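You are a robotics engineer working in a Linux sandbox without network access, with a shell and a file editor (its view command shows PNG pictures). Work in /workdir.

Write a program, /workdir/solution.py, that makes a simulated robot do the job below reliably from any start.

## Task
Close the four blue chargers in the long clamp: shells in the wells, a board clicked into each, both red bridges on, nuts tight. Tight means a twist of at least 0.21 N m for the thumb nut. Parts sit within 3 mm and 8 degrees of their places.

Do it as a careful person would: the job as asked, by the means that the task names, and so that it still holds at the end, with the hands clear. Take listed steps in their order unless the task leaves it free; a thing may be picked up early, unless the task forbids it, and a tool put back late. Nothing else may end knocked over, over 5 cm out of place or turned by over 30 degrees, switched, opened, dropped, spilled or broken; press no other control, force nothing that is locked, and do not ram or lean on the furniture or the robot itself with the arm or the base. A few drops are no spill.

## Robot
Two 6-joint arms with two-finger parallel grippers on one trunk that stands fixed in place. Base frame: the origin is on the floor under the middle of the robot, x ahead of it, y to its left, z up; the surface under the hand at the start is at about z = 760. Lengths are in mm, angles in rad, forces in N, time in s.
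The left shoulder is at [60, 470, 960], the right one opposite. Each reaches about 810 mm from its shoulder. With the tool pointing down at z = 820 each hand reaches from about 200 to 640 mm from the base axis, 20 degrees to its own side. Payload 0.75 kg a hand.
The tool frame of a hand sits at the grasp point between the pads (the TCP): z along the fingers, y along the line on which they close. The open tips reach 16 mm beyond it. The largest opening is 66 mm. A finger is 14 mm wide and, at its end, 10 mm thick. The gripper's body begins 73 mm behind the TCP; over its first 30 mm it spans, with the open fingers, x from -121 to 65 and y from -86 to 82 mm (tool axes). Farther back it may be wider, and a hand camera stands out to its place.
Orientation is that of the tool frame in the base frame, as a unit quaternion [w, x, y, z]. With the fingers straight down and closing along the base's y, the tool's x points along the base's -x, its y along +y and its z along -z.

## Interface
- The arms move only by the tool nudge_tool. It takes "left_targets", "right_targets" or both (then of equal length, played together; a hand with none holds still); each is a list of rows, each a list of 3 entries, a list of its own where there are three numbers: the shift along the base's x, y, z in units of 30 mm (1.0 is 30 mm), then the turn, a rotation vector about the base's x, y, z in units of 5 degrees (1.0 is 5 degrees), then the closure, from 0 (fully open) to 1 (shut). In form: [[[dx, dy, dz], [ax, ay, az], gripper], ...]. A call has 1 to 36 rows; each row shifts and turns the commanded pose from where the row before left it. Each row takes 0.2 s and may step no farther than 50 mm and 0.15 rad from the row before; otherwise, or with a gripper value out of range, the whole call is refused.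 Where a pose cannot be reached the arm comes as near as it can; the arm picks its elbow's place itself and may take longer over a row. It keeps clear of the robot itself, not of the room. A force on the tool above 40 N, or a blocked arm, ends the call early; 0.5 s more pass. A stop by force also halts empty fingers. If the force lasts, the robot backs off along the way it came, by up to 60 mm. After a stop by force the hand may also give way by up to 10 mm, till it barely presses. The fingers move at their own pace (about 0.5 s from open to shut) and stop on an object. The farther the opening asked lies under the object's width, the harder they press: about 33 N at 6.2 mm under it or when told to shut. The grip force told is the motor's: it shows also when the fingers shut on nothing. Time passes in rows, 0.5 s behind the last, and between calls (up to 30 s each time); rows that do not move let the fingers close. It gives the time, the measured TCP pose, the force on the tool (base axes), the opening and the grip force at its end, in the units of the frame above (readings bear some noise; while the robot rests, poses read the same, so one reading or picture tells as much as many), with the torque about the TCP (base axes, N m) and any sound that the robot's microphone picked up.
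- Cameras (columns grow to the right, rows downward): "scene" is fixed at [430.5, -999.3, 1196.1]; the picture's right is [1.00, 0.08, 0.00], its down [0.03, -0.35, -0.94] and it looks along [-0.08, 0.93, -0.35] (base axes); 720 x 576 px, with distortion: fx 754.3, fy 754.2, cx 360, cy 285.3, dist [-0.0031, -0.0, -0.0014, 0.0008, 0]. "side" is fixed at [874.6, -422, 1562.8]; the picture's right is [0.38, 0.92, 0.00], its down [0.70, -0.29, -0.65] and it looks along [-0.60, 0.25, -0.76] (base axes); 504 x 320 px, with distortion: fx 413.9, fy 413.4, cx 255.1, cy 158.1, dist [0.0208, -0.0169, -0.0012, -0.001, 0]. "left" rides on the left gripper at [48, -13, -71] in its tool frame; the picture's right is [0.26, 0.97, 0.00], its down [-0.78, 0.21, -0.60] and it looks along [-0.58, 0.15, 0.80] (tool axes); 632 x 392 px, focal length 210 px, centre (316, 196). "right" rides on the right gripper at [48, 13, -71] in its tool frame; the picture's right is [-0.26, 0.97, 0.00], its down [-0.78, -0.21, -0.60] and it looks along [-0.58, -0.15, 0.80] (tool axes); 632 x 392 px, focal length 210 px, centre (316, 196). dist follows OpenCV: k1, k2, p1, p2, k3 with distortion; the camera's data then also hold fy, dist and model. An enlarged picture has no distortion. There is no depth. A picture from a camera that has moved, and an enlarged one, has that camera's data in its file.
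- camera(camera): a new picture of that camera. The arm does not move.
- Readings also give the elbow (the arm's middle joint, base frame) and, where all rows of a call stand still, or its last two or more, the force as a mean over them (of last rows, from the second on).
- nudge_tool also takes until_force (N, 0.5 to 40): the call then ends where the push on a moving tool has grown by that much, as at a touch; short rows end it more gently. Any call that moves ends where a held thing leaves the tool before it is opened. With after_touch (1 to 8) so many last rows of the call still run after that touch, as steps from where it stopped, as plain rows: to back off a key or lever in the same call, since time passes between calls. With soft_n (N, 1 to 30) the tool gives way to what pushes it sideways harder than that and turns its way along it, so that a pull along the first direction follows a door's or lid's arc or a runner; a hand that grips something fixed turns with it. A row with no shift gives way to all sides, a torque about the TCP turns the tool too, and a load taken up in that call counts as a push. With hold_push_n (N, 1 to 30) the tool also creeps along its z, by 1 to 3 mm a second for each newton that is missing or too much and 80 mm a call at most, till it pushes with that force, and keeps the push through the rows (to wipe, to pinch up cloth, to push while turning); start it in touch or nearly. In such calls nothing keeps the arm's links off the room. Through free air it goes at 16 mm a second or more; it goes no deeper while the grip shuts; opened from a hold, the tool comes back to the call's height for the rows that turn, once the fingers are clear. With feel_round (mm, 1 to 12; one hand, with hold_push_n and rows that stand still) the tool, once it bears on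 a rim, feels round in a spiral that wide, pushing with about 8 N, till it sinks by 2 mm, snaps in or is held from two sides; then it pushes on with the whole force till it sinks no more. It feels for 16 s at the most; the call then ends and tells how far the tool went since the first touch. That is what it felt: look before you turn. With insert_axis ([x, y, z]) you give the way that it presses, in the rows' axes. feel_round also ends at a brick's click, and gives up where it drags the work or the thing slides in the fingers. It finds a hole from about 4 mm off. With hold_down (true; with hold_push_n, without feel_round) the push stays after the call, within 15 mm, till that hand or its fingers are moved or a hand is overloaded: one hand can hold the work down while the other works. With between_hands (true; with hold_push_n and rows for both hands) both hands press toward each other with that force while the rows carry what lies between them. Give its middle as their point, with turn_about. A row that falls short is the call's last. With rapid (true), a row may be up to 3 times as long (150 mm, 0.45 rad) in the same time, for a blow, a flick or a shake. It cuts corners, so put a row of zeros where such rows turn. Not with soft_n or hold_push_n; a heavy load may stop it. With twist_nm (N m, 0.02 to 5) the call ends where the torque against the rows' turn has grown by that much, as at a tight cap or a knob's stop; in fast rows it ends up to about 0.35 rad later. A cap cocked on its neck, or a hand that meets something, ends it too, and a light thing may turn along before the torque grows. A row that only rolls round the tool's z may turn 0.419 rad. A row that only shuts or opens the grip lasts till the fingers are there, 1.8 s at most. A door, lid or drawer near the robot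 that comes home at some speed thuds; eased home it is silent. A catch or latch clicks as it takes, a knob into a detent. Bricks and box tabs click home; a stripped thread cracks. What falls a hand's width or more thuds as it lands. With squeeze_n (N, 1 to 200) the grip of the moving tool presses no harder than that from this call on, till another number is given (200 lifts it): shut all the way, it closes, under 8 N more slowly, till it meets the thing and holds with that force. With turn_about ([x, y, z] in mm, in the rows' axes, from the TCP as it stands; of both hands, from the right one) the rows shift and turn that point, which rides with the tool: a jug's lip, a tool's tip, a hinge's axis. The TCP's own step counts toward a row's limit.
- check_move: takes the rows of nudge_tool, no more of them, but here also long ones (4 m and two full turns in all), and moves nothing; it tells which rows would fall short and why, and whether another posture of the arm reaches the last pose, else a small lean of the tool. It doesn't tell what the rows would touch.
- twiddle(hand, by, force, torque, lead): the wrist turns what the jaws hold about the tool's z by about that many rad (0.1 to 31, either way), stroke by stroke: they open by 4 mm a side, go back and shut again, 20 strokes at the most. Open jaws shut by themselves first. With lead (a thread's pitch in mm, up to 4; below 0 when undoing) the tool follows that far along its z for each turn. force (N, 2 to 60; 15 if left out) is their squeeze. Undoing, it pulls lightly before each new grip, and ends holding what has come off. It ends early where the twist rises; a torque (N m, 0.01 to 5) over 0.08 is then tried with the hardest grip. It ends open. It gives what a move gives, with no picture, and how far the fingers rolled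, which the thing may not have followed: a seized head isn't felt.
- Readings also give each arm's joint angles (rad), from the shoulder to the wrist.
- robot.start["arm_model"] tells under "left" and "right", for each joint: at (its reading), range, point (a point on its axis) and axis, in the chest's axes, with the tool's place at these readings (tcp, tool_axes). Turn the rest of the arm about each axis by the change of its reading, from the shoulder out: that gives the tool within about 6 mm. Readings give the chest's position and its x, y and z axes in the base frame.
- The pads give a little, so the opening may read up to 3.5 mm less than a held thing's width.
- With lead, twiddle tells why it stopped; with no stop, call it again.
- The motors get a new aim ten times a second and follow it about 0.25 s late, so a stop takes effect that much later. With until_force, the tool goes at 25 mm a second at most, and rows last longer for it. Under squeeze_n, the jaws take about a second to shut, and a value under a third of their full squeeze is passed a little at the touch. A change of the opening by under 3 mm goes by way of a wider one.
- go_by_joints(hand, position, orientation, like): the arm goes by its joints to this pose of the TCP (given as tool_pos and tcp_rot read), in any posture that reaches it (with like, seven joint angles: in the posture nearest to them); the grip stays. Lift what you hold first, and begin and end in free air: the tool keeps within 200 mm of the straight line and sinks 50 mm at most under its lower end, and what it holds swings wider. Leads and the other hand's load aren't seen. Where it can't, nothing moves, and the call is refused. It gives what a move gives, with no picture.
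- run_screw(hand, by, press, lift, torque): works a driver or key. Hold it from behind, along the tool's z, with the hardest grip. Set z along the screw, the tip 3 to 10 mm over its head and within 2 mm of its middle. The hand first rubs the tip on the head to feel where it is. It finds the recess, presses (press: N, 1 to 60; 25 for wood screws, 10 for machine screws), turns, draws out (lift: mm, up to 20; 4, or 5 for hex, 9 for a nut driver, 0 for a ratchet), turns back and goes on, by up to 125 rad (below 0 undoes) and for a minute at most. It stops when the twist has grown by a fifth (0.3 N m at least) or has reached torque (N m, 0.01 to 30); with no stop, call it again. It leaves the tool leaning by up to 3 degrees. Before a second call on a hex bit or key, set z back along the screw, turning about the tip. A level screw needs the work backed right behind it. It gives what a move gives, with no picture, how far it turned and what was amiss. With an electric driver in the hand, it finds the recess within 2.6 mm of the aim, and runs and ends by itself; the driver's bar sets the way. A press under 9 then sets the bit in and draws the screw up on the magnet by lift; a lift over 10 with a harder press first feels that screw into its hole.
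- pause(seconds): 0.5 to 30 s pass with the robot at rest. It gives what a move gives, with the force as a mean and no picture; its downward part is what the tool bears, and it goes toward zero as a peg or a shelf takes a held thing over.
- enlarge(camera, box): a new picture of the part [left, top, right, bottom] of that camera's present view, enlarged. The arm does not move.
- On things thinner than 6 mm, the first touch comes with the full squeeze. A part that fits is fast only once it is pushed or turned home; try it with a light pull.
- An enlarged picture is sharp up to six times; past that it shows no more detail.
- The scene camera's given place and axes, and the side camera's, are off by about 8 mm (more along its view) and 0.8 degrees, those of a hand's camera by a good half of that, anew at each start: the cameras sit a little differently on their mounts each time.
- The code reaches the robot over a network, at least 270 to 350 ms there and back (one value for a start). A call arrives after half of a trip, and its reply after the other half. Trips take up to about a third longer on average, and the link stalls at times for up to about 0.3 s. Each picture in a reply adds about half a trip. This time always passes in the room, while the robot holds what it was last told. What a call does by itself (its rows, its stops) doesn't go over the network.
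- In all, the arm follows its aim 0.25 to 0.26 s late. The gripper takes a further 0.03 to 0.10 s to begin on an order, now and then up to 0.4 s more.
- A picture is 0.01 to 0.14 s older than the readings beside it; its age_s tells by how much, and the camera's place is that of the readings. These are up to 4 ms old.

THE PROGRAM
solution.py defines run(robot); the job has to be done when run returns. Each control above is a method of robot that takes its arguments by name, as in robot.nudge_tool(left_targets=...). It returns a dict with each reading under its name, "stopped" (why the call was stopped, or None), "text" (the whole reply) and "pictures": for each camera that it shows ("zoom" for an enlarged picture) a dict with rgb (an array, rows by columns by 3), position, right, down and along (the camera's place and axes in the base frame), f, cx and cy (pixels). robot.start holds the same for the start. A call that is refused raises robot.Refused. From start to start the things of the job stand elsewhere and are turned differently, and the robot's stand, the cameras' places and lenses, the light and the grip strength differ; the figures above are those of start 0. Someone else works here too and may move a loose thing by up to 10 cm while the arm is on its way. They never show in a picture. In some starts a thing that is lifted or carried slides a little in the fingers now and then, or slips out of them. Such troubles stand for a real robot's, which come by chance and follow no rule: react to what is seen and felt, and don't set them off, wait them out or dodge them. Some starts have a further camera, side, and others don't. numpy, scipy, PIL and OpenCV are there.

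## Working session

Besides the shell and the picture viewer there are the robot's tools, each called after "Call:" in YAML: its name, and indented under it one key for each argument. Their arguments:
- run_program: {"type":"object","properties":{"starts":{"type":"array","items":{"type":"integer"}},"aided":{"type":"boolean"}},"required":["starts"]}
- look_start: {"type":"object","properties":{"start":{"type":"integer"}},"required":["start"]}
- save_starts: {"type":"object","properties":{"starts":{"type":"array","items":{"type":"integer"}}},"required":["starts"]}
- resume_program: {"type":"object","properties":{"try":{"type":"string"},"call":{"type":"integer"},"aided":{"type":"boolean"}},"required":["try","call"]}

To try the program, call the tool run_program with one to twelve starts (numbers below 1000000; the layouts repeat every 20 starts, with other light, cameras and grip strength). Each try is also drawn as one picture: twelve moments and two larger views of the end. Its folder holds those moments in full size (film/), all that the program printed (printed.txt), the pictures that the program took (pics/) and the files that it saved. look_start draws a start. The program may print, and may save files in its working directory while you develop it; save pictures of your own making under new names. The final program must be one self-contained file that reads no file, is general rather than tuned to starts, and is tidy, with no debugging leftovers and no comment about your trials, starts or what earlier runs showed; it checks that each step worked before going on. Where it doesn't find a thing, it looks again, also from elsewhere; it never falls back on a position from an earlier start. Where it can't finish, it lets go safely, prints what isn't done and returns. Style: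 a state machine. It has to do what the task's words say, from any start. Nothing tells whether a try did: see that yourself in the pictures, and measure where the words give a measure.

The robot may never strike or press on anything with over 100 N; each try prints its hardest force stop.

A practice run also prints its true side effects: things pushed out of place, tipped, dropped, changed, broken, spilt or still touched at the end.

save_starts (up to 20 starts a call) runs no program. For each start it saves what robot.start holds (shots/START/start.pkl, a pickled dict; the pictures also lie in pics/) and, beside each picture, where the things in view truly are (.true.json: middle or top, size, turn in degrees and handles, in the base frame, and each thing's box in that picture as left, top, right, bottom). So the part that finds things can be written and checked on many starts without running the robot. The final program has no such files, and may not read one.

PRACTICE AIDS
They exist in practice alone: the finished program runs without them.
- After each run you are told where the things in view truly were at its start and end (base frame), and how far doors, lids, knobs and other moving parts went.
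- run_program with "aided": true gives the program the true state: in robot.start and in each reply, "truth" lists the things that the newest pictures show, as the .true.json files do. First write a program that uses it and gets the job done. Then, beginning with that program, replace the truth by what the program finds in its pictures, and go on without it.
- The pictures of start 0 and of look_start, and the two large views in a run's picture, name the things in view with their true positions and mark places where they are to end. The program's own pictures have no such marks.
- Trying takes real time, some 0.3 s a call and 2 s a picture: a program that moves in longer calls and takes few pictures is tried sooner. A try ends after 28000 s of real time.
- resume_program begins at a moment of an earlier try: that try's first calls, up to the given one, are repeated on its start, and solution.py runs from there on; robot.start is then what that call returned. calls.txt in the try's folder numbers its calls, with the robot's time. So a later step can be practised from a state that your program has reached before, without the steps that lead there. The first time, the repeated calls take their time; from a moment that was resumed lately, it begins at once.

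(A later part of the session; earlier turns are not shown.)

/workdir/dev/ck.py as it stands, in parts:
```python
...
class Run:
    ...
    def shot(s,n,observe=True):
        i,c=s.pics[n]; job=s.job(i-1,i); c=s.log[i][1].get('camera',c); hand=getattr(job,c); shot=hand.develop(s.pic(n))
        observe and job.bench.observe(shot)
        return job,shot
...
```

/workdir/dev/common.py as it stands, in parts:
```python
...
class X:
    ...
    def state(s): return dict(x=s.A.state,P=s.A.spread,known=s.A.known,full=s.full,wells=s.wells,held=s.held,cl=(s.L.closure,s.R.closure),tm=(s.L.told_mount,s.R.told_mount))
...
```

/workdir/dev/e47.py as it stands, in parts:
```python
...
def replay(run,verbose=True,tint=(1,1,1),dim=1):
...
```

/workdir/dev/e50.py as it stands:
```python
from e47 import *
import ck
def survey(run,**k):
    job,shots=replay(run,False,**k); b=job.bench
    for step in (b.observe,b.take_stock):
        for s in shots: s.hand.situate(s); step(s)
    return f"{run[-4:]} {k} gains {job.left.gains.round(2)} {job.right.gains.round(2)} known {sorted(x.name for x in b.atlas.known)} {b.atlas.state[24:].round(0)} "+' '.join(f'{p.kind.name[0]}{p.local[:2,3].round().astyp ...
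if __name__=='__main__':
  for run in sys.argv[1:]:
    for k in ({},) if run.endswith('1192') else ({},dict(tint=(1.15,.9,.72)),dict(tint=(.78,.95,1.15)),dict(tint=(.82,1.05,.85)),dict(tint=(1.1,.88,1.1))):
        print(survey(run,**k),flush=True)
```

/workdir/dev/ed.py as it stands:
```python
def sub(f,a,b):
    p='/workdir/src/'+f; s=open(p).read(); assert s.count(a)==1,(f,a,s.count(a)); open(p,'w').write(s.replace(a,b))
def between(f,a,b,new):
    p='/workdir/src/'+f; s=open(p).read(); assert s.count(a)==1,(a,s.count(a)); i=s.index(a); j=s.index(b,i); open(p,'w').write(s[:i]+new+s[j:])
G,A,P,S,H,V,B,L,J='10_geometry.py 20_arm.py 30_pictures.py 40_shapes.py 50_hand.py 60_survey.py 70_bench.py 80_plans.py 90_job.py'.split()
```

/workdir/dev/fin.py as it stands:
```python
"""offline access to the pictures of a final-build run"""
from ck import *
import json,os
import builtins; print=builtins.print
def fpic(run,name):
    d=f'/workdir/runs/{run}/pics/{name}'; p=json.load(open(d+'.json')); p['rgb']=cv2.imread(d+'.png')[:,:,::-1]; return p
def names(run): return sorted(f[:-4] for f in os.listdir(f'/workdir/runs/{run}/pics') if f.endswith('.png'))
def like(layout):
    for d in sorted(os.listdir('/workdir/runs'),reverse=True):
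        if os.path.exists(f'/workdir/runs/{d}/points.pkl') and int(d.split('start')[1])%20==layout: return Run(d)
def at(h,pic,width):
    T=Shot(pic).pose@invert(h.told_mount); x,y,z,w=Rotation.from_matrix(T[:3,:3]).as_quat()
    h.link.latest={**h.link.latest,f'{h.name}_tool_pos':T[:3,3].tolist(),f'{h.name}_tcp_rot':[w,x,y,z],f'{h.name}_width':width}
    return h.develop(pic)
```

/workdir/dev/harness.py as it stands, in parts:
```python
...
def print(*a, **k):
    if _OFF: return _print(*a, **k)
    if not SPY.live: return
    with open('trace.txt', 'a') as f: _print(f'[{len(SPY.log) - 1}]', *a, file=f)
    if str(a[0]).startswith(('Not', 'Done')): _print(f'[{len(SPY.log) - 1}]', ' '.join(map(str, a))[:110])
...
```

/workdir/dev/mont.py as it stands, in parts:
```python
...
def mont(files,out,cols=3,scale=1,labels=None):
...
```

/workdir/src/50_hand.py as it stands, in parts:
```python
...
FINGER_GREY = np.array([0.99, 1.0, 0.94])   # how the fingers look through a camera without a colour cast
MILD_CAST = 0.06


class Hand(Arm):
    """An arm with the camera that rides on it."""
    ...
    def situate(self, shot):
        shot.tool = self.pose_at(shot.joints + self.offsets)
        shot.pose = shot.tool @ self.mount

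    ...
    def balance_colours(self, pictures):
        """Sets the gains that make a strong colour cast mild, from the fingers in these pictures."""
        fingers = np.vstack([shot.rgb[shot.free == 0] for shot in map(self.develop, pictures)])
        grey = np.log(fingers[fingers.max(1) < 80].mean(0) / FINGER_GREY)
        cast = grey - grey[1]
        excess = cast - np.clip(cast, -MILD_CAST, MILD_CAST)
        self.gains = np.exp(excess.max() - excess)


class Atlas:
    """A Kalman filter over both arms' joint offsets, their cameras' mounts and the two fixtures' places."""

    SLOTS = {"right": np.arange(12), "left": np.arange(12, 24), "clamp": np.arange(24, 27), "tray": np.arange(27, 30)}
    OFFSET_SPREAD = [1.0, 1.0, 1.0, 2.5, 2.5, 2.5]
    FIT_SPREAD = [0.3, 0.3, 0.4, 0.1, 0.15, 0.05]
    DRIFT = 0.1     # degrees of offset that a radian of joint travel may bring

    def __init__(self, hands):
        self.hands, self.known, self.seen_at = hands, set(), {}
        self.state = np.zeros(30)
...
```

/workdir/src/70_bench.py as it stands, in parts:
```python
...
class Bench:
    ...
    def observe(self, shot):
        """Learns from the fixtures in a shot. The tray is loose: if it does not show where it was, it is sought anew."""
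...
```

View /workdir/tmp/a.png

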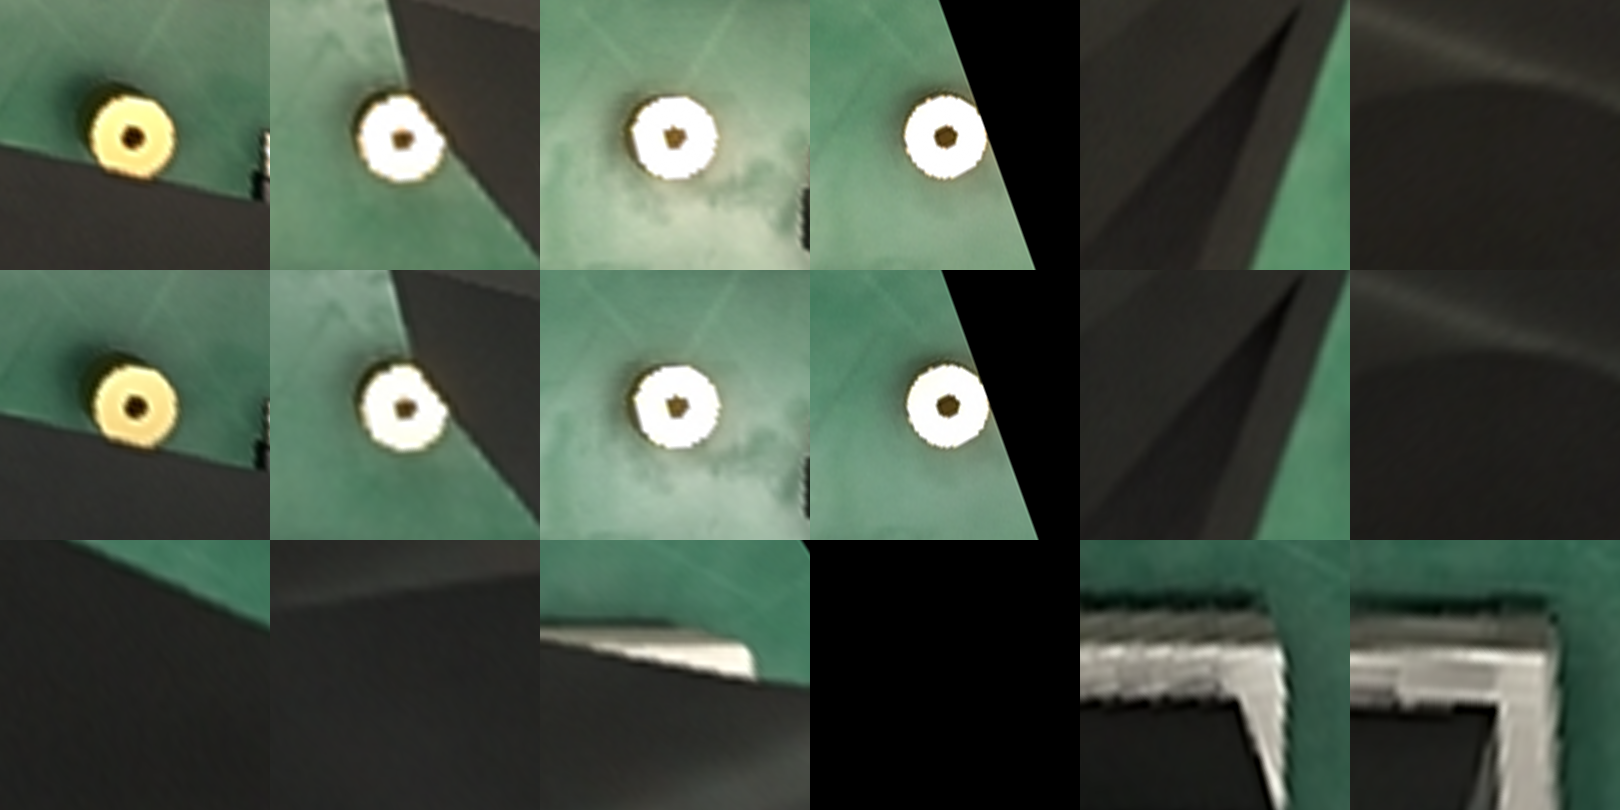

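```bash
cd /workdir/dev; cat > /tmp/e.py <<'EOF'
from ed import *
sub(H,'''MILD_CAST = 0.06
''','')
between(H,'''        """Sets the gains that make a strong''','''

class Atlas''','''        """Sets the gains that take the camera's colour cast out; none is under 1, so that glare stays white."""
        fingers = np.vstack([shot.rgb[shot.free == 0] for shot in map(self.develop, pictures)])
        cast = fingers[fingers.max(1) < 80].mean(0) / FINGER_GREY
        self.gains = cast.max() / cast
''')
EOF
PYTHONPATH=. python3 /tmp/e.py; sed -n 1,16p ../src/50_hand.py; sed -n 52,72p ../src/50_hand.py
cat > e52.py <<'EOF'
from e50 import *
import glob
runs=sorted(os.path.basename(d) for d in glob.glob('/workdir/runs/04[578]_*'))[int(sys.argv[1])::2]
for run in runs:
    new=survey(run); keep=Hand.balance_colours; Hand.balance_colours=lambda *a:None; old=survey(run); Hand.balance_colours=keep
    sig=lambda t:(t.count("'"),t.count(' b['),t.count(' n['))
    print(run[-4:],sig(new),sig(old),new.split('gains')[1].split('known')[0],new.split()[-1],old.split()[-1],flush=True)
    if sig(new)!=sig(old): print('   ',new.split('known')[1],'\n   ',old.split('known')[1],flush=True)
if sys.argv[1]=='0': print(survey('048_start1183',tint=(1.15,.9,.72)))
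EOF
(timeout 400 python3 e52.py 0 > /tmp/o6.txt 2>&1 & timeout 400 python3 e52.py 1 > /tmp/o7.txt 2>&1; wait); grep -v missed /tmp/o6.txt /tmp/o7.txt -h
```

```text
# ------------------------------------------------------------------ a hand and its camera

FINGER_GREY = np.array([0.99, 1.0, 0.94])   # how the fingers look through a camera without a colour cast


class Hand(Arm):
    """An arm with the camera that rides on it."""

    def __init__(self, link, name):
        super().__init__(link, name)
        self.told_mount = invert(self.told) @ Shot(link.robot.start["pictures"][name]).pose
        self.mount, self.gains = self.told_mount, np.ones(3)
        self.load = None

    def placing(self, pose):
        """The tool's pose that puts the load at this pose."""
        shot.rgb = np.mean([60 * np.log(p["rgb"] + np.float32(10)) for p in pictures], axis=0)
        shot.pose = self.told_mount
        model = finger_outline(self.opening)
        moves = moves_about(shot.pose, span(10, 1), span(10, 1), span(20, 2), [0], [0], [0])
        tool = shot.search(model, np.eye(4), moves)
        fit = shot.fit(model, tool, shot.pose, [3, 3, 6, 0.25, 0.25, 0.25], expected=np.eye(4))
        return fit._replace(pose=invert(fit.pose) @ self.told_mount)

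    def balance_colours(self, pictures):
        """Sets the gains that take the camera's colour cast out; none is under 1, so that glare stays white."""
        fingers = np.vstack([shot.rgb[shot.free == 0] for shot in map(self.develop, pictures)])
        cast = fingers[fingers.max(1) < 80].mean(0) / FINGER_GREY
        self.gains = cast.max() / cast


class Atlas:
    """A Kalman filter over both arms' joint offsets, their cameras' mounts and the two fixtures' places."""

    SLOTS = {"right": np.arange(12), "left": np.arange(12, 24), "clamp": np.arange(24, 27), "tray": np.arange(27, 30)}
    OFFSET_SPREAD = [1.0, 1.0, 1.0, 2.5, 2.5, 2.5]
    FIT_SPREAD = [0.3, 0.3, 0.4, 0.1, 0.15, 0.05]
1111 (4, 2, 2) (4, 2, 2)  [1.   1.01 1.  ] [1.06 1.   1.  ]  612 643
1121 (4, 2, 2) (4, 2, 2)  [1.06 1.03 1.  ] [1.01 1.   1.02]  666 699
1124 (4, 2, 2) (4, 2, 2)  [1.04 1.03 1.  ] [1.09 1.02 1.  ]  572 605
1128 (4, 2, 2) (4, 2, 2)  [1.   1.11 1.1 ] [1.06 1.   1.  ]  586 622
1132 (4, 2, 2) (4, 2, 2)  [1.   1.03 1.09] [1.   1.05 1.2 ]  535 500
1136 (2, 4, 2) (2, 4, 2)  [1.02 1.   1.  ] [1.   1.   1.03]  695 698
1160 (4, 2, 2) (4, 2, 2)  [1.01 1.   1.  ] [1.   1.03 1.12]  468 466
1164 (4, 2, 2) (4, 2, 2)  [1.01 1.04 1.  ] [1.   1.02 1.04]  582 551
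1166 (4, 2, 2) (4, 2, 2)  [1.   1.04 1.05] [1.   1.01 1.03]  458 448
1168 (4, 2, 2) (4, 2, 2)  [1.07 1.03 1.  ] [1.03 1.02 1.  ]  625 643
1170 (4, 2, 2) (4, 2, 2)  [1.09 1.07 1.  ] [1.07 1.02 1.  ]  547 558
1177 (4, 2, 2) (4, 2, 2)  [1.   1.02 1.02] [1.04 1.   1.02]  692 726
1181 (4, 2, 2) (4, 2, 2)  [1.05 1.04 1.  ] [1.   1.13 1.24]  779 651
1183 (4, 2, 2) (4, 2, 2)  [1.   1.03 1.06] [1.   1.   1.02]  401 400
1186 (4, 2, 3) (4, 2, 3)  [1.04 1.04 1.  ] [1. 1. 1.]  493 494
1189 (4, 1, 2) (4, 1, 2)  [1.   1.04 1.06] [1.   1.01 1.07]  698 685
1194 (4, 2, 2) (2, 2, 2)  [1.   1.07 1.08] [1.   1.04 1.1 ]  721 702
     ['clamp', 'tray'] [ 409. -285.   -1.  416.   38.   -0.] b[ 297 -274] n[ 310 -332] n[ 408 -117] b[354 257] spots 721 
     ['clamp'] [ 409. -285.   -1.    0.    0.    0.] b[ 297 -274] n[ 310 -332] n[ 407 -117] b[353 259] spots 702
1196 (4, 2, 2) (4, 2, 2)  [1.   1.01 1.02] [1.02 1.   1.03]  554 574
1183 {'tint': (1.15, 0.9, 0.72)} gains [1.   1.31 1.69] [1.   1.27 1.63] known ['clamp', 'tray'] [ 413. -384.   -0.  361.  -78.  -13.] b[ 354 -376] b[357 131] n[ 470 -238] n[ 484 -138] spots 397
1120 (2, 2, 2) (4, 2, 2)  [1.   1.05 1.02] [1.   1.04 1.16]  492 467
     ['clamp'] [ 455. -380.    0.  428.  -72.    3.] n[ 379 -378] n[ 385 -281] b[307   5] b[ 530 -129] spots 492 
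     ['clamp', 'tray'] [ 460. -392.   -1.  442.  -84.    2.] b[322  -1] b[ 543 -142] n[ 384 -387] n[ 393 -293] spots 467
1122 (4, 2, 2) (4, 2, 2)  [1.   1.04 1.02] [1.09 1.05 1.  ]  662 676
1126 (4, 2, 2) (4, 2, 2)  [1.   1.05 1.07] [1.17 1.03 1.  ]  449 487
1131 (4, 2, 2) (4, 2, 2)  [1.   1.04 1.04] [1.05 1.   1.  ]  603 619
1134 (4, 2, 2) (4, 2, 2)  [1.11 1.05 1.  ] [1.07 1.   1.  ]  654 738
1138 (4, 2, 2) (4, 2, 2)  [1.05 1.01 1.  ] [1.04 1.   1.1 ]  601 662
1162 (4, 2, 2) (4, 2, 2)  [1.   1.03 1.1 ] [1.   1.05 1.15]  648 603
1165 (4, 2, 2) (4, 2, 2)  [1.   1.01 1.01] [1.06 1.01 1.  ]  695 762
1167 (4, 2, 2) (4, 2, 2)  [1.   1.01 1.01] [1.   1.04 1.11]  719 670
1169 (4, 1, 2) (4, 1, 2)  [1.03 1.05 1.  ] [1.05 1.04 1.  ]  807 835
1173 (4, 2, 2) (4, 2, 2)  [1.1  1.04 1.  ] [1.03 1.   1.02]  562 633
1178 (4, 2, 2) (4, 2, 2)  [1.   1.   1.02] [1.04 1.   1.01]  607 647
1182 (4, 2, 2) (4, 2, 2)  [1.01 1.   1.02] [1.13 1.02 1.  ]  625 682
1185 (4, 2, 2) (4, 2, 2)  [1.06 1.02 1.  ] [1.05 1.   1.02]  609 684
1187 (4, 2, 2) (4, 2, 2)  [1.   1.01 1.  ] [1.04 1.01 1.  ]  769 781
1192 (4, 2, 2) (0, 2, 2)  [1.   1.06 1.07] [1.   1.31 1.59]  521 0
     ['clamp', 'tray'] [ 459. -332.    0.  442.  -13.    0.] b[ 338 -196] n[ 364 -405] n[ 302 -391] b[328 -12] spots 521 
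     [] [0. 0. 0. 0. 0. 0.] b[ 332 -184] n[ 298 -377] n[ 364 -392] b[334  -7] spots 0
1195 (4, 2, 2) (4, 2, 2)  [1.   1.   1.01] [1.02 1.   1.02]  592 604
1199 (4, 2, 2) (4, 2, 2)  [1.04 1.02 1.  ] [1.02 1.   1.03]  734 769
```

```bash
cd /workdir/dev; cat > e53.py <<'EOF'
from e47 import *
for bal in (1,0):
    if not bal: Hand.balance_colours=lambda *a:None
    job,shots=replay('045_start1120',True); b=job.bench
    for s in shots:
        s.hand.situate(s); b.observe(s); print(bal,s.hand.name,sorted(k.name for k in b.atlas.known),b.atlas.state[24:].round(1))
    if bal: mont([np.clip(s.rgb,0,255).astype(np.uint8)[:,:,::-1] for s in shots],'/workdir/tmp/a.png',3)
EOF
python3 e53.py; cat ../runs/045_start1120/printed.txt | head
```

```text
left mount 0.8951319222266317 [ 1.08 -0.86  4.19 -0.03 -0.01 -0.06]
right mount 1.0 [-0.15 -5.07  0.82 -0.02  0.04  0.12]
1 right ['clamp'] [ 458.3 -374.5    1.     0.     0.     0. ]
1 right ['clamp'] [ 451.4 -377.6    1.3    0.     0.     0. ]
1 right ['clamp', 'tray'] [ 455.2 -379.6    0.2  428.5  -72.2    3.1]
1 right ['clamp', 'tray'] [ 455.  -379.6    0.2  428.2  -72.1    3.1]
   missed p0 tray s0.43/231
1 left ['clamp'] [ 455.  -379.6    0.2  428.2  -72.1    3.1]
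1 left ['clamp'] [ 455.  -379.6    0.2  428.2  -72.1    3.1]
left mount 0.8951319222266317 [ 1.08 -0.86  4.19 -0.03 -0.01 -0.06]
right mount 1.0 [-0.15 -5.07  0.82 -0.02  0.04  0.12]
0 right [] [0. 0. 0. 0. 0. 0.]
0 right ['clamp'] [ 461.5 -373.4    0.7    0.     0.     0. ]
0 right ['clamp', 'tray'] [ 458.5 -377.2   -0.1  433.1  -69.8    2.9]
0 right ['clamp', 'tray'] [ 457.  -377.9    0.1  430.9  -70.5    3. ]
0 left ['clamp', 'tray'] [ 460.  -391.7   -1.4  441.6  -83.8    1.6]
0 left ['clamp', 'tray'] [ 460.  -391.7   -1.4  441.6  -83.8    1.6]
Trouble: the board stopped 33 mm over its seat.
Trouble: the fingers sank too far down the board.
A board popped under the load; the nut was slackened and the board pressed home again.
Done: the four chargers are closed in the clamp and both nuts are tight.
```

View /workdir/tmp/a.png

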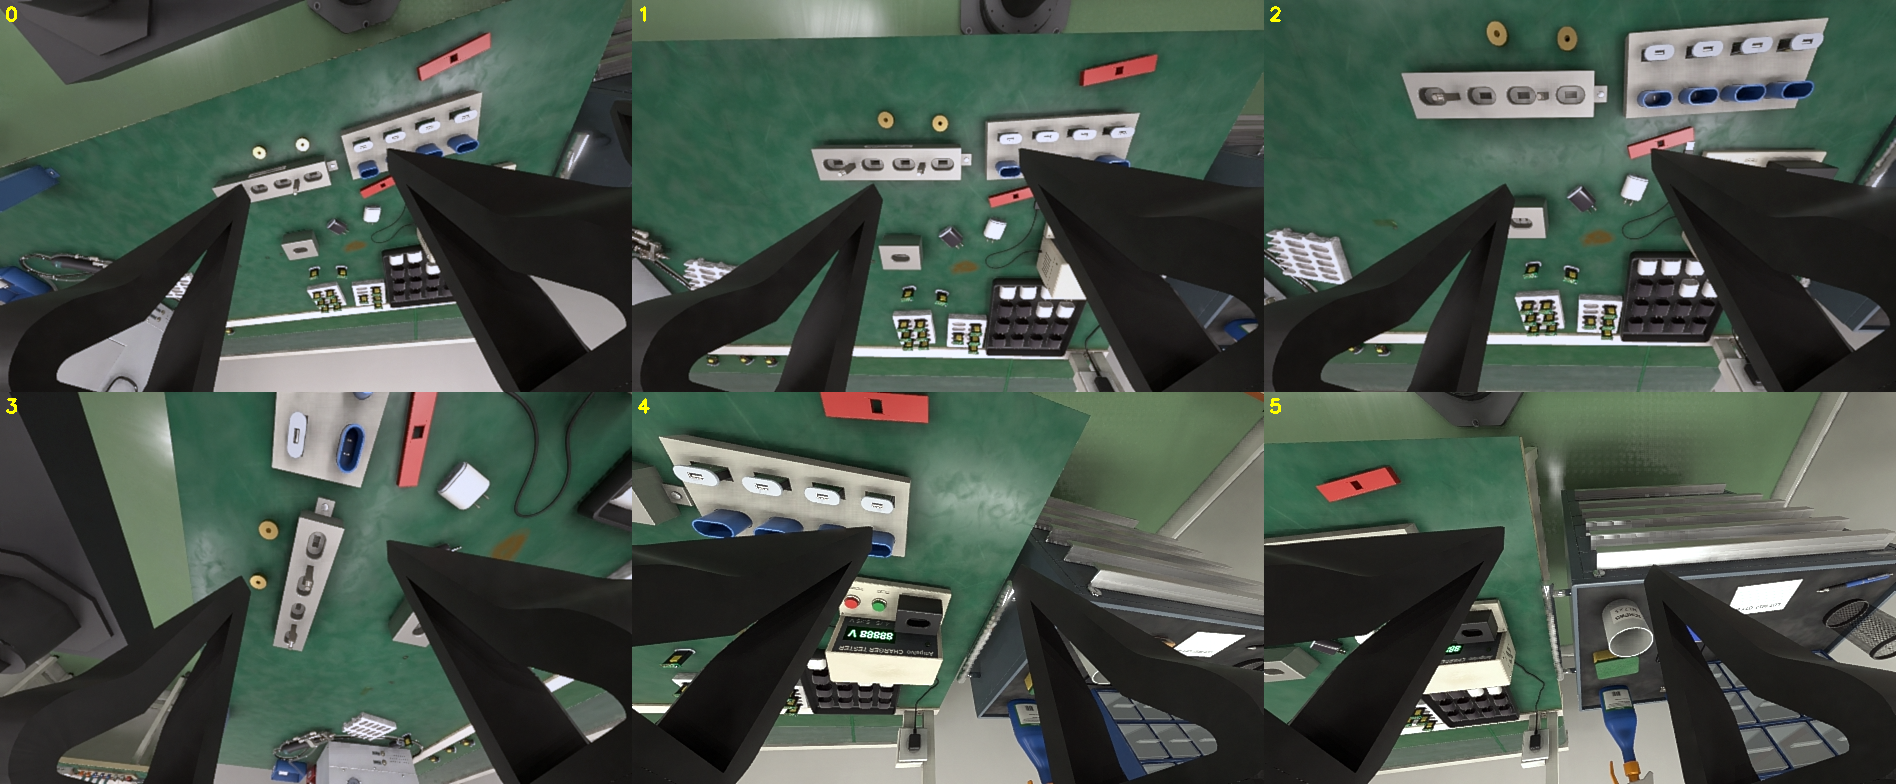

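```bash
cd /workdir; cat src/*.py > solution.py; cp solution.py old/final_049.py; rm -rf old/src_049; cp -r src old/src_049; python3 -c "import solution; print('ok')"; diff old/final_048.py solution.py
```

```text
ok
695a696,697
> FINGER_GREY = np.array([0.99, 1.0, 0.94])   # how the fingers look through a camera without a colour cast
> 
703c705
<         self.mount = self.told_mount
---
>         self.mount, self.gains = self.told_mount, np.ones(3)
729c731
<         shot = Shot(picture)
---
>         shot = Shot({**picture, "rgb": np.minimum(picture["rgb"] * self.gains, 255)})
750a753,758
>     def balance_colours(self, pictures):
>         """Sets the gains that take the camera's colour cast out; none is under 1, so that glare stays white."""
>         fingers = np.vstack([shot.rgb[shot.free == 0] for shot in map(self.develop, pictures)])
>         cast = fingers[fingers.max(1) < 80].mean(0) / FINGER_GREY
>         self.gains = cast.max() / cast
> 
1368a1377
>             hand.balance_colours(pictures)
```

Call:
run_program:
  starts: [1192,1200,1204,1208,1210,1211,1213,1217,1218,1212,1206,1209]

```text
start 1192: the program ran to its end; ended at 1906 s after 1092 calls; force stops 0; side effects: none; picture: runs/049_start1192/film.png
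truly, at the start (base frame, mm): blue shell middle [472.0, 80.0, 793.0], turned -90.0 degrees; blue shell middle [472.0, 20.0, 793.0], turned -90.0 degrees; blue shell middle [472.0, -40.0, 793.0], turned -90.0 degrees; blue shell middle [472.0, -100.0, 793.0], turned -90.0 degrees; red bridge middle [331.0, -9.0, 767.0], turned 129.0 degrees; red bridge middle [340.0, -194.0, 767.0], turned 157.0 degrees; tested board middle [418.0, 80.0, 791.0], turned -90.0 degrees; tested board middle [418.0, 20.0, 791.0], turned -90.0 degrees; tested board middle [418.0, -40.0, 791.0], turned -90.0 degrees; tested board middle [418.0, -100.0, 791.0], turned -90.0 degrees; thumb nut middle [302.0, -388.0, 768.0], turned 41.0 degrees; thumb nut middle [364.0, -403.0, 768.0], turned -41.0 degrees; grey kit tray middle [445.0, -10.0, 774.0], turned -90.0 degrees; test button middle [594.0, 72.0, 787.0], slid to -0.0 (shut 0.0, open 3.0); tester power button middle [594.0, 25.0, 787.0], slid to -0.0 (shut 0.0, open 3.0); usb test plug middle [553.0, -25.0, 764.0], turned -90.0 degrees
truly, at the end (base frame, mm): blue shell middle [460.0, -433.0, 792.0], turned -89.0 degrees; blue shell middle [461.0, -359.0, 792.0], turned -91.0 degrees; blue shell middle [460.0, -303.0, 792.0], turned -90.0 degrees; blue shell middle [460.0, -229.0, 792.0], turned -90.0 degrees; red bridge middle [460.0, -266.0, 831.0], turned 90.0 degrees; red bridge middle [461.0, -395.0, 831.0], turned 90.0 degrees; tested board middle [460.0, -433.0, 804.0], turned -86.0 degrees; tested board middle [461.0, -359.0, 804.0], turned -93.0 degrees; tested board middle [460.0, -303.0, 804.0], turned -89.0 degrees; tested board middle [460.0, -229.0, 804.0], turned -92.0 degrees; thumb nut middle [460.0, -265.0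, 847.0], turned -111.0 degrees; thumb nut middle [460.0, -395.0, 847.0], turned 149.0 degrees; screw tub middle [540.0, 450.0, 888.0], turned -90.0 degrees; rubber stamp middle [540.0, 600.0, 889.0], turned -90.0 degrees
truly, parts that move: test button slides from 0 (shut) to 3 (open) mm: -0 at the start, -0 to -0 on the way, -0 at the end; tester power button slides from 0 (shut) to 3 (open) mm: -0 at the start, -0 to -0 on the way, -0 at the end
Trouble: the board stopped 14 mm over its seat.
A board popped under the load; the nut was slackened and the board pressed home again.
A board popped under the load; the nut was slackened and the board pressed home again.
A board popped under the load; the nut was slackened and the board pressed home again.
A board popped under the load; the nut was slackened and the board pressed home again.
Done: the four chargers are closed in the clamp and both nuts are tight.

start 1200: the program ran to its end; ended at 707 s after 417 calls; force stops 0; side effects: none; picture: runs/049_start1200/film.png
truly, at the start (base frame, mm): blue shell middle [457.0, 19.0, 793.0], turned -87.0 degrees; blue shell middle [460.0, -41.0, 793.0], turned -87.0 degrees; blue shell middle [463.0, -101.0, 793.0], turned -87.0 degrees; blue shell middle [466.0, -160.0, 793.0], turned -87.0 degrees; red bridge middle [536.0, -129.0, 767.0], turned -73.0 degrees; red bridge middle [313.0, 7.0, 767.0], turned 101.0 degrees; tested board middle [403.0, 17.0, 791.0], turned -87.0 degrees; tested board middle [406.0, -43.0, 791.0], turned -87.0 degrees; tested board middle [409.0, -103.0, 791.0], turned -87.0 degrees; tested board middle [412.0, -163.0, 791.0], turned -87.0 degrees; thumb nut middle [383.0, -379.0, 768.0], turned -62.0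 degrees; thumb nut middle [390.0, -282.0, 768.0], turned 133.0 degrees; grey kit tray middle [434.0, -72.0, 774.0], turned -87.0 degrees; test button middle [594.0, 22.0, 787.0], slid to -0.0 (shut 0.0, open 3.0); tester power button middle [594.0, -25.0, 787.0], slid to -0.0 (shut 0.0, open 3.0); usb test plug middle [553.0, -75.0, 764.0], turned -90.0 degrees
truly, at the end (base frame, mm): blue shell middle [459.0, -480.0, 792.0], turned -90.0 degrees; blue shell middle [460.0, -410.0, 792.0], turned -90.0 degrees; blue shell middle [461.0, -351.0, 792.0], turned -90.0 degrees; blue shell middle [460.0, -278.0, 792.0], turned -92.0 degrees; red bridge middle [536.0, -129.0, 767.0], turned -73.0 degrees; red bridge middle [313.0, 7.0, 767.0], turned 101.0 degrees; tested board middle [460.0, -410.0, 804.0], turned -89.0 degrees; tested board middle [461.0, -351.0, 804.0], turned -90.0 degrees; tested board middle [460.0, -278.0, 804.0], turned -91.0 degrees; tested board middle [434.0, -150.0, 796.0], turned -30.0 degrees; thumb nut middle [383.0, -379.0, 768.0], turned -62.0 degrees; thumb nut middle [390.0, -282.0, 768.0], turned 133.0 degrees; screw tub middle [540.0, 400.0, 888.0], turned -90.0 degrees; rubber stamp middle [540.0, 550.0, 889.0], turned -90.0 degrees; sponge middle [680.0, 400.0, 866.0]
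truly, parts that move: test button slides from 0 (shut) to 3 (open) mm: -0 at the start, -0 to -0 on the way, -0 at the end; tester power button slides from 0 (shut) to 3 (open) mm: -0 at the start, -0 to -0 on the way, -0 at the end; flux remover bottle trigger turns from 0 (shut) to 20 (open) degrees: -0 at the start, -0 to -0 on the way, -0 at the end
Trouble: the right arm was stopped: stopped in row 9 (right hand): the held thing left the tool; the commanded pose is now the measured one.
Trouble: the board has slipped out of the fingers.
Trouble: no board was found within reach.
Trouble: no board was found within reach.
Trouble: no board was found within reach.
Not done: 1 x board.
Not done: 2 x bridge.
Not done: 2 x nut.

start 1204: the program ran to its end; ended at 2430 s after 1376 calls; force stops 0; side effects: none; picture: runs/049_start1204/film.png
truly, at the start (base frame, mm): blue shell middle [472.0, 130.0, 793.0], turned -90.0 degrees; blue shell middle [472.0, 70.0, 793.0], turned -90.0 degrees; blue shell middle [472.0, 10.0, 793.0], turned -90.0 degrees; blue shell middle [472.0, -50.0, 793.0], turned -90.0 degrees; red bridge middle [317.0, 66.0, 767.0], turned -81.0 degrees; red bridge middle [349.0, -181.0, 767.0], turned -98.0 degrees; tested board middle [418.0, 130.0, 791.0], turned -90.0 degrees; tested board middle [418.0, 70.0, 791.0], turned -90.0 degrees; tested board middle [418.0, 10.0, 791.0], turned -90.0 degrees; tested board middle [418.0, -50.0, 791.0], turned -90.0 degrees; thumb nut middle [563.0, -124.0, 768.0], turned -166.0 degrees; thumb nut middle [375.0, -412.0, 768.0], turned 173.0 degrees; grey kit tray middle [445.0, 40.0, 774.0], turned -90.0 degrees; test button middle [594.0, 122.0, 787.0], slid to -0.0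 (shut 0.0, open 3.0); tester power button middle [594.0, 75.0, 787.0], slid to -0.0 (shut 0.0, open 3.0); usb test plug middle [553.0, 25.0, 764.0], turned -90.0 degrees
truly, at the end (base frame, mm): blue shell middle [460.0, -382.0, 792.0], turned -90.0 degrees; blue shell middle [461.0, -308.0, 792.0], turned -90.0 degrees; blue shell middle [460.0, -250.0, 792.0], turned -91.0 degrees; blue shell middle [461.0, -179.0, 792.0], turned -91.0 degrees; red bridge middle [461.0, -344.0, 831.0], turned -90.0 degrees; red bridge middle [461.0, -214.0, 831.0], turned -90.0 degrees; tested board middle [460.0, -382.0, 804.0], turned -90.0 degrees; tested board middle [461.0, -308.0, 804.0], turned -90.0 degrees; tested board middle [460.0, -250.0, 804.0], turned -90.0 degrees; tested board middle [461.0, -179.0, 804.0], turned -88.0 degrees; thumb nut middle [460.0, -345.0, 847.0], turned 104.0 degrees; thumb nut middle [460.0, -215.0, 847.0], turned 15.0 degrees; screw tub middle [540.0, 500.0, 888.0], turned -90.0 degrees; grey kit tray middle [445.0, 38.0, 774.0], turned -90.0 degrees
truly, parts that move: test button slides from 0 (shut) to 3 (open) mm: -0 at the start, -0 to -0 on the way, -0 at the end; tester power button slides from 0 (shut) to 3 (open) mm: -0 at the start, -0 to -0 on the way, -0 at the end
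Trouble: the fingers sank too far down the shell.
Trouble: the shell stopped 9 mm over its seat.
Trouble: the shell stopped 4 mm over its seat.
Trouble: the shell stopped 10 mm over its seat.
Trouble: the shell stopped 10 mm over its seat.
Trouble: the board stopped 18 mm over its seat.
Trouble: the board stopped 15 mm over its seat.
Trouble: the fingers sank too far down the board.
Trouble: the board stopped 34 mm over its seat.
Trouble: the board stopped 34 mm over its seat.
Trouble: the board stopped 34 mm over its seat.
A board popped under the load; the nut was slackened and the board pressed home again.
A board popped under the load; the nut was slackened and the board pressed home again.
A board popped under the load; the nut was slackened and the board pressed home again.
A board popped under the load; the nut was slackened and the board pressed home again.
Done: the four chargers are closed in the clamp and both nuts are tight.

start 1208: the program ran to its end; ended at 1415 s after 743 calls; force stops 0; side effects: none; picture: runs/049_start1208/film.png
truly, at the start (base frame, mm): blue shell middle [365.0, 71.0, 793.0], turned -102.0 degrees; blue shell middle [352.0, 13.0, 793.0], turned -102.0 degrees; blue shell middle [340.0, -46.0, 793.0], turned -102.0 degrees; blue shell middle [328.0, -105.0, 793.0], turned -102.0 degrees; red bridge middle [365.0, 189.0, 767.0], turned -24.0 degrees; red bridge middle [501.0, -126.0, 767.0], turned 83.0 degrees; tested board middle [312.0, 82.0, 791.0], turned -102.0 degrees; tested board middle [300.0, 24.0, 791.0], turned -102.0 degrees; tested board middle [287.0, -35.0, 791.0], turned -102.0 degrees; tested board middle [275.0, -94.0, 791.0], turned -102.0 degrees; thumb nut middle [293.0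, -226.0, 768.0], turned 105.0 degrees; thumb nut middle [322.0, -391.0, 768.0], turned 15.0 degrees; grey kit tray middle [320.0, -11.0, 774.0], turned -102.0 degrees; usb test plug middle [503.0, 25.0, 764.0], turned -90.0 degrees; tester power button middle [544.0, 75.0, 787.0], slid to -0.0 (shut 0.0, open 3.0); test button middle [544.0, 122.0, 787.0], slid to -0.0 (shut 0.0, open 3.0)
truly, at the end (base frame, mm): blue shell middle [410.0, -380.0, 792.0], turned -90.0 degrees; blue shell middle [411.0, -309.0, 792.0], turned -90.0 degrees; blue shell middle [411.0, -251.0, 792.0], turned -91.0 degrees; blue shell middle [411.0, -179.0, 792.0], turned -90.0 degrees; red bridge middle [410.0, -345.0, 831.0], turned -90.0 degrees; red bridge middle [410.0, -214.0, 831.0], turned 90.0 degrees; tested board middle [410.0, -380.0, 804.0], turned -89.0 degrees; tested board middle [410.0, -309.0, 804.0], turned -88.0 degrees; tested board middle [411.0, -251.0, 804.0], turned -89.0 degrees; tested board middle [411.0, -179.0, 804.0], turned -90.0 degrees; thumb nut middle [410.0, -345.0, 847.0], turned -51.0 degrees; thumb nut middle [410.0, -215.0, 847.0], turned -135.0 degrees; screw tub middle [490.0, 500.0, 888.0], turned -90.0 degrees; test button middle [544.0, 122.0, 787.0], slid to -0.0 (shut 0.0, open 3.0); grey kit tray middle [321.0, -10.0, 774.0], turned -101.0 degrees
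truly, parts that move: tester power button slides from 0 (shut) to 3 (open) mm: -0 at the start, -0 to -0 on the way, -0 at the end; test button slides from 0 (shut) to 3 (open) mm: -0 at the start, -0 to -0 on the way, -0 at the end
Done: the four chargers are closed in the clamp and both nuts are tight.

start 1210: the program ran to its end; ended at 1815 s after 1140 calls; force stops 0; side effects: none; picture: runs/049_start1210/film.png
truly, at the start (base frame, mm): blue shell middle [415.0, 142.0, 793.0], turned -94.0 degrees; blue shell middle [410.0, 82.0, 793.0], turned -94.0 degrees; blue shell middle [406.0, 22.0, 793.0], turned -94.0 degrees; blue shell middle [402.0, -38.0, 793.0], turned -94.0 degrees; red bridge middle [273.0, 130.0, 767.0], turned -74.0 degrees; red bridge middle [296.0, -165.0, 767.0], turned 130.0 degrees; tested board middle [361.0, 145.0, 791.0], turned -94.0 degrees; tested board middle [357.0, 85.0, 791.0], turned -94.0 degrees; tested board middle [352.0, 26.0, 791.0], turned -94.0 degrees; tested board middle [348.0, -34.0, 791.0], turned -94.0 degrees; thumb nut middle [288.0, -384.0, 768.0], turned 153.0 degrees; thumb nut middle [504.0, -207.0, 768.0], turned -32.0 degrees; grey kit tray middle [381.0, 54.0, 774.0], turned -94.0 degrees; usb test plug middle [503.0, 25.0, 764.0], turned -90.0 degrees; fitted charger board middle [567.0, -64.0, 770.0], turned -105.0 degrees; charger middle [578.0, -67.0, 770.0], turned -105.0 degrees
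truly, at the end (base frame, mm): blue shell middle [411.0, -380.0, 792.0], turned -90.0 degrees; blue shell middle [411.0, -310.0, 792.0], turned -90.0 degrees; blue shell middle [410.0, -252.0, 792.0], turned -90.0 degrees; blue shell middle [411.0, -179.0, 792.0], turned -90.0 degrees; red bridge middle [273.0, 130.0, 767.0], turned -74.0 degrees; red bridge middle [296.0, -165.0, 767.0], turned 130.0 degrees; tested board middle [366.0, 149.0, 791.0], turned -96.0 degrees; tested board middle [411.0, -310.0, 804.0], turned -89.0 degrees; tested board middle [410.0, -252.0, 804.0], turned -88.0 degrees; tested board middle [411.0, -179.0, 804.0], turned -90.0 degrees; thumb nut middle [288.0, -384.0, 768.0], turned 153.0 degrees; thumb nut middle [504.0, -207.0, 768.0], turned -32.0 degrees; screw tub middle [490.0, 500.0, 888.0], turned -90.0 degrees; grey kit tray middle [385.0, 57.0, 774.0], turned -96.0 degrees; test button middle [544.0, 122.0, 787.0], slid to -0.0 (shut 0.0, open 3.0); tester power button middle [544.0, 75.0, 787.0], slid to -0.0 (shut 0.0, open 3.0)
truly, parts that move: tester power button slides from 0 (shut) to 3 (open) mm: -0 at the start, -0 to -0 on the way, -0 at the end; test button slides from 0 (shut) to 3 (open) mm: -0 at the start, -0 to -0 on the way, -0 at the end
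Trouble: the shell stopped 7 mm over its seat.
Trouble: the board stopped 15 mm over its seat.
Trouble: the board stopped 14 mm over its seat.
Trouble: the board stopped 16 mm over its seat.
Trouble: the board stopped 15 mm over its seat.
Trouble: the board stopped 17 mm over its seat.
Trouble: the board stopped 16 mm over its seat.
Trouble: the board stopped 18 mm over its seat.
Trouble: the board stopped 16 mm over its seat.
Trouble: the board stopped 15 mm over its seat.
Trouble: the board stopped 17 mm over its seat.
Trouble: the board stopped 17 mm over its seat.
Trouble: the board stopped 15 mm over its seat.
Trouble: the board stopped 17 mm over its seat.
Trouble: the board stopped 16 mm over its seat.
Trouble: the board stopped 18 mm over its seat.
Trouble: the board stopped 15 mm over its seat.
Trouble: the board stopped 15 mm over its seat.
Trouble: the board stopped 16 mm over its seat.
Trouble: the board stopped 16 mm over its seat.
Trouble: the board stopped 15 mm over its seat.
Trouble: the board stopped 16 mm over its seat.
Trouble: the board stopped 16 mm over its seat.
Trouble: the board stopped 18 mm over its seat.
Trouble: the board stopped 15 mm over its seat.
Trouble: the board stopped 15 mm over its seat.
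Trouble: the board stopped 15 mm over its seat.
Trouble: the board stopped 16 mm over its seat.
Trouble: the board stopped 16 mm over its seat.
Trouble: the board stopped 16 mm over its seat.
Trouble: the board stopped 16 mm over its seat.
Trouble: the board stopped 18 mm over its seat.
Trouble: the board stopped 16 mm over its seat.
Trouble: the board stopped 15 mm over its seat.
Trouble: the board stopped 15 mm over its seat.
Trouble: the board stopped 16 mm over its seat.
Trouble: the board stopped 15 mm over its seat.
Trouble: the board stopped 18 mm over its seat.
Trouble: the board stopped 16 mm over its seat.
Trouble: the board stopped 16 mm over its seat.
Trouble: the board stopped 16 mm over its seat.
Trouble: the board stopped 15 mm over its seat.
Not done: 1 x board.
Not done: 2 x bridge.
Not done: 2 x nut.

start 1211: the program ran to its end; ended at 2510 s after 1395 calls; force stops 0; side effects: none; picture: runs/049_start1211/film.png
truly, at the start (base frame, mm): blue shell middle [422.0, 130.0, 793.0], turned -90.0 degrees; blue shell middle [422.0, 70.0, 793.0], turned -90.0 degrees; blue shell middle [422.0, 10.0, 793.0], turned -90.0 degrees; blue shell middle [422.0, -50.0, 793.0], turned -90.0 degrees; red bridge middle [289.0, 123.0, 767.0], turned -107.0 degrees; red bridge middle [286.0, -135.0, 767.0], turned 69.0 degrees; tested board middle [368.0, 130.0, 791.0], turned -90.0 degrees; tested board middle [368.0, 70.0, 791.0], turned -90.0 degrees; tested board middle [368.0, 10.0, 791.0], turned -90.0 degrees; tested board middle [368.0, -50.0, 791.0], turned -90.0 degrees; thumb nut middle [480.0, -165.0, 768.0], turned -150.0 degrees; thumb nut middle [295.0, -336.0, 768.0], turned -141.0 degrees; grey kit tray middle [395.0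, 40.0, 774.0], turned -90.0 degrees; test button middle [544.0, 122.0, 787.0], slid to -0.0 (shut 0.0, open 3.0); tester power button middle [544.0, 75.0, 787.0], slid to -0.0 (shut 0.0, open 3.0); usb test plug middle [503.0, 25.0, 764.0], turned -90.0 degrees
truly, at the end (base frame, mm): blue shell middle [410.0, -381.0, 792.0], turned -91.0 degrees; blue shell middle [411.0, -309.0, 792.0], turned -91.0 degrees; blue shell middle [410.0, -250.0, 792.0], turned -90.0 degrees; blue shell middle [411.0, -177.0, 792.0], turned -90.0 degrees; red bridge middle [410.0, -345.0, 831.0], turned -92.0 degrees; red bridge middle [411.0, -215.0, 831.0], turned -91.0 degrees; tested board middle [410.0, -381.0, 804.0], turned -90.0 degrees; tested board middle [411.0, -309.0, 804.0], turned -90.0 degrees; tested board middle [410.0, -250.0, 804.0], turned -89.0 degrees; tested board middle [411.0, -177.0, 804.0], turned -90.0 degrees; thumb nut middle [410.0, -345.0, 847.0], turned -25.0 degrees; thumb nut middle [410.0, -215.0, 847.0], turned 80.0 degrees; screw tub middle [490.0, 500.0, 888.0], turned -90.0 degrees; grey kit tray middle [395.0, 40.0, 774.0], turned -90.0 degrees; test button middle [544.0, 122.0, 787.0], slid to -0.0 (shut 0.0, open 3.0); sponge middle [630.0, 500.0, 866.0]
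truly, parts that move: test button slides from 0 (shut) to 3 (open) mm: -0 at the start, -0 to -0 on the way, -0 at the end; tester power button slides from 0 (shut) to 3 (open) mm: -0 at the start, -0 to -0 on the way, -0 at the end
Trouble: the bridge is not where it was.
A board popped under the load; the nut was slackened and the board pressed home again.
A board popped under the load; the nut was slackened and the board pressed home again.
A board popped under the load; the nut was slackened and the board pressed home again.
A board popped under the load; the nut was slackened and the board pressed home again.
A board popped under the load; the nut was slackened and the board pressed home again.
A board popped under the load; the nut was slackened and the board pressed home again.
A board popped under the load; the nut was slackened and the board pressed home again.
A board popped under the load; the nut was slackened and the board pressed home again.
Done: the four chargers are closed in the clamp and both nuts are tight.

start 1213: the program ran to its end; ended at 1848 s after 1079 calls; force stops 0; side effects: none; picture: runs/049_start1213/film.png
truly, at the start (base frame, mm): blue shell middle [401.0, 96.0, 793.0], turned -90.0 degrees; blue shell middle [401.0, 36.0, 793.0], turned -90.0 degrees; blue shell middle [401.0, -24.0, 793.0], turned -90.0 degrees; blue shell middle [401.0, -84.0, 793.0], turned -90.0 degrees; red bridge middle [270.0, 142.0, 767.0], turned 62.0 degrees; red bridge middle [271.0, -31.0, 767.0], turned 67.0 degrees; tested board middle [347.0, 96.0, 791.0], turned -90.0 degrees; tested board middle [347.0, 36.0, 791.0], turned -90.0 degrees; tested board middle [347.0, -24.0, 791.0], turned -90.0 degrees; tested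 board middle [347.0, -84.0, 791.0], turned -90.0 degrees; thumb nut middle [471.0, -99.0, 768.0], turned -150.0 degrees; thumb nut middle [332.0, -245.0, 768.0], turned -43.0 degrees; grey kit tray middle [374.0, 6.0, 774.0], turned -90.0 degrees; usb test plug middle [503.0, 25.0, 764.0], turned -90.0 degrees; tester power button middle [544.0, 75.0, 787.0], slid to -0.0 (shut 0.0, open 3.0); test button middle [544.0, 122.0, 787.0], slid to -0.0 (shut 0.0, open 3.0)
truly, at the end (base frame, mm): blue shell middle [411.0, -382.0, 792.0], turned -89.0 degrees; blue shell middle [411.0, -308.0, 792.0], turned -90.0 degrees; blue shell middle [409.0, -251.0, 792.0], turned -90.0 degrees; blue shell middle [411.0, -178.0, 792.0], turned -90.0 degrees; red bridge middle [411.0, -344.0, 831.0], turned 91.0 degrees; red bridge middle [411.0, -214.0, 831.0], turned -90.0 degrees; tested board middle [411.0, -382.0, 804.0], turned -91.0 degrees; tested board middle [411.0, -308.0, 804.0], turned -89.0 degrees; tested board middle [409.0, -251.0, 804.0], turned -90.0 degrees; tested board middle [411.0, -178.0, 804.0], turned -91.0 degrees; thumb nut middle [410.0, -215.0, 847.0], turned 63.0 degrees; thumb nut middle [410.0, -345.0, 847.0], turned 84.0 degrees; screw tub middle [490.0, 500.0, 888.0], turned -90.0 degrees; test button middle [544.0, 122.0, 787.0], slid to -0.0 (shut 0.0, open 3.0); grey kit tray middle [374.0, 6.0, 774.0], turned -91.0 degrees; rubber stamp middle [490.0, 650.0, 889.0], turned -90.0 degrees
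truly, parts that move: tester power button slides from 0 (shut) to 3 (open) mm: -0 at the start, -0 to -0 on the way, -0 at the end; test button slides from 0 (shut) to 3 (open) mm: -0 at the start, -0 to -0 on the way, -0 at the end
Trouble: the shell stopped 15 mm over its seat.
Trouble: the shell stopped 15 mm over its seat.
Trouble: the fingers sank too far down the board.
Trouble: the board stopped 35 mm over its seat.
Trouble: the bridge stopped 5 mm over its seat.
A board popped under the load; the nut was slackened and the board pressed home again.
Trouble: the right arm was stopped: stopped in row 7 (right hand): the held thing left the tool; the commanded pose is now the measured one.
Trouble: the nut has slipped out of the fingers.
A board popped under the load; the nut was slackened and the board pressed home again.
A board popped under the load; the nut was slackened and the board pressed home again.
Done: the four chargers are closed in the clamp and both nuts are tight.

start 1217: the program ran to its end; ended at 2110 s after 1238 calls; force stops 0; side effects: none; picture: runs/049_start1217/film.png
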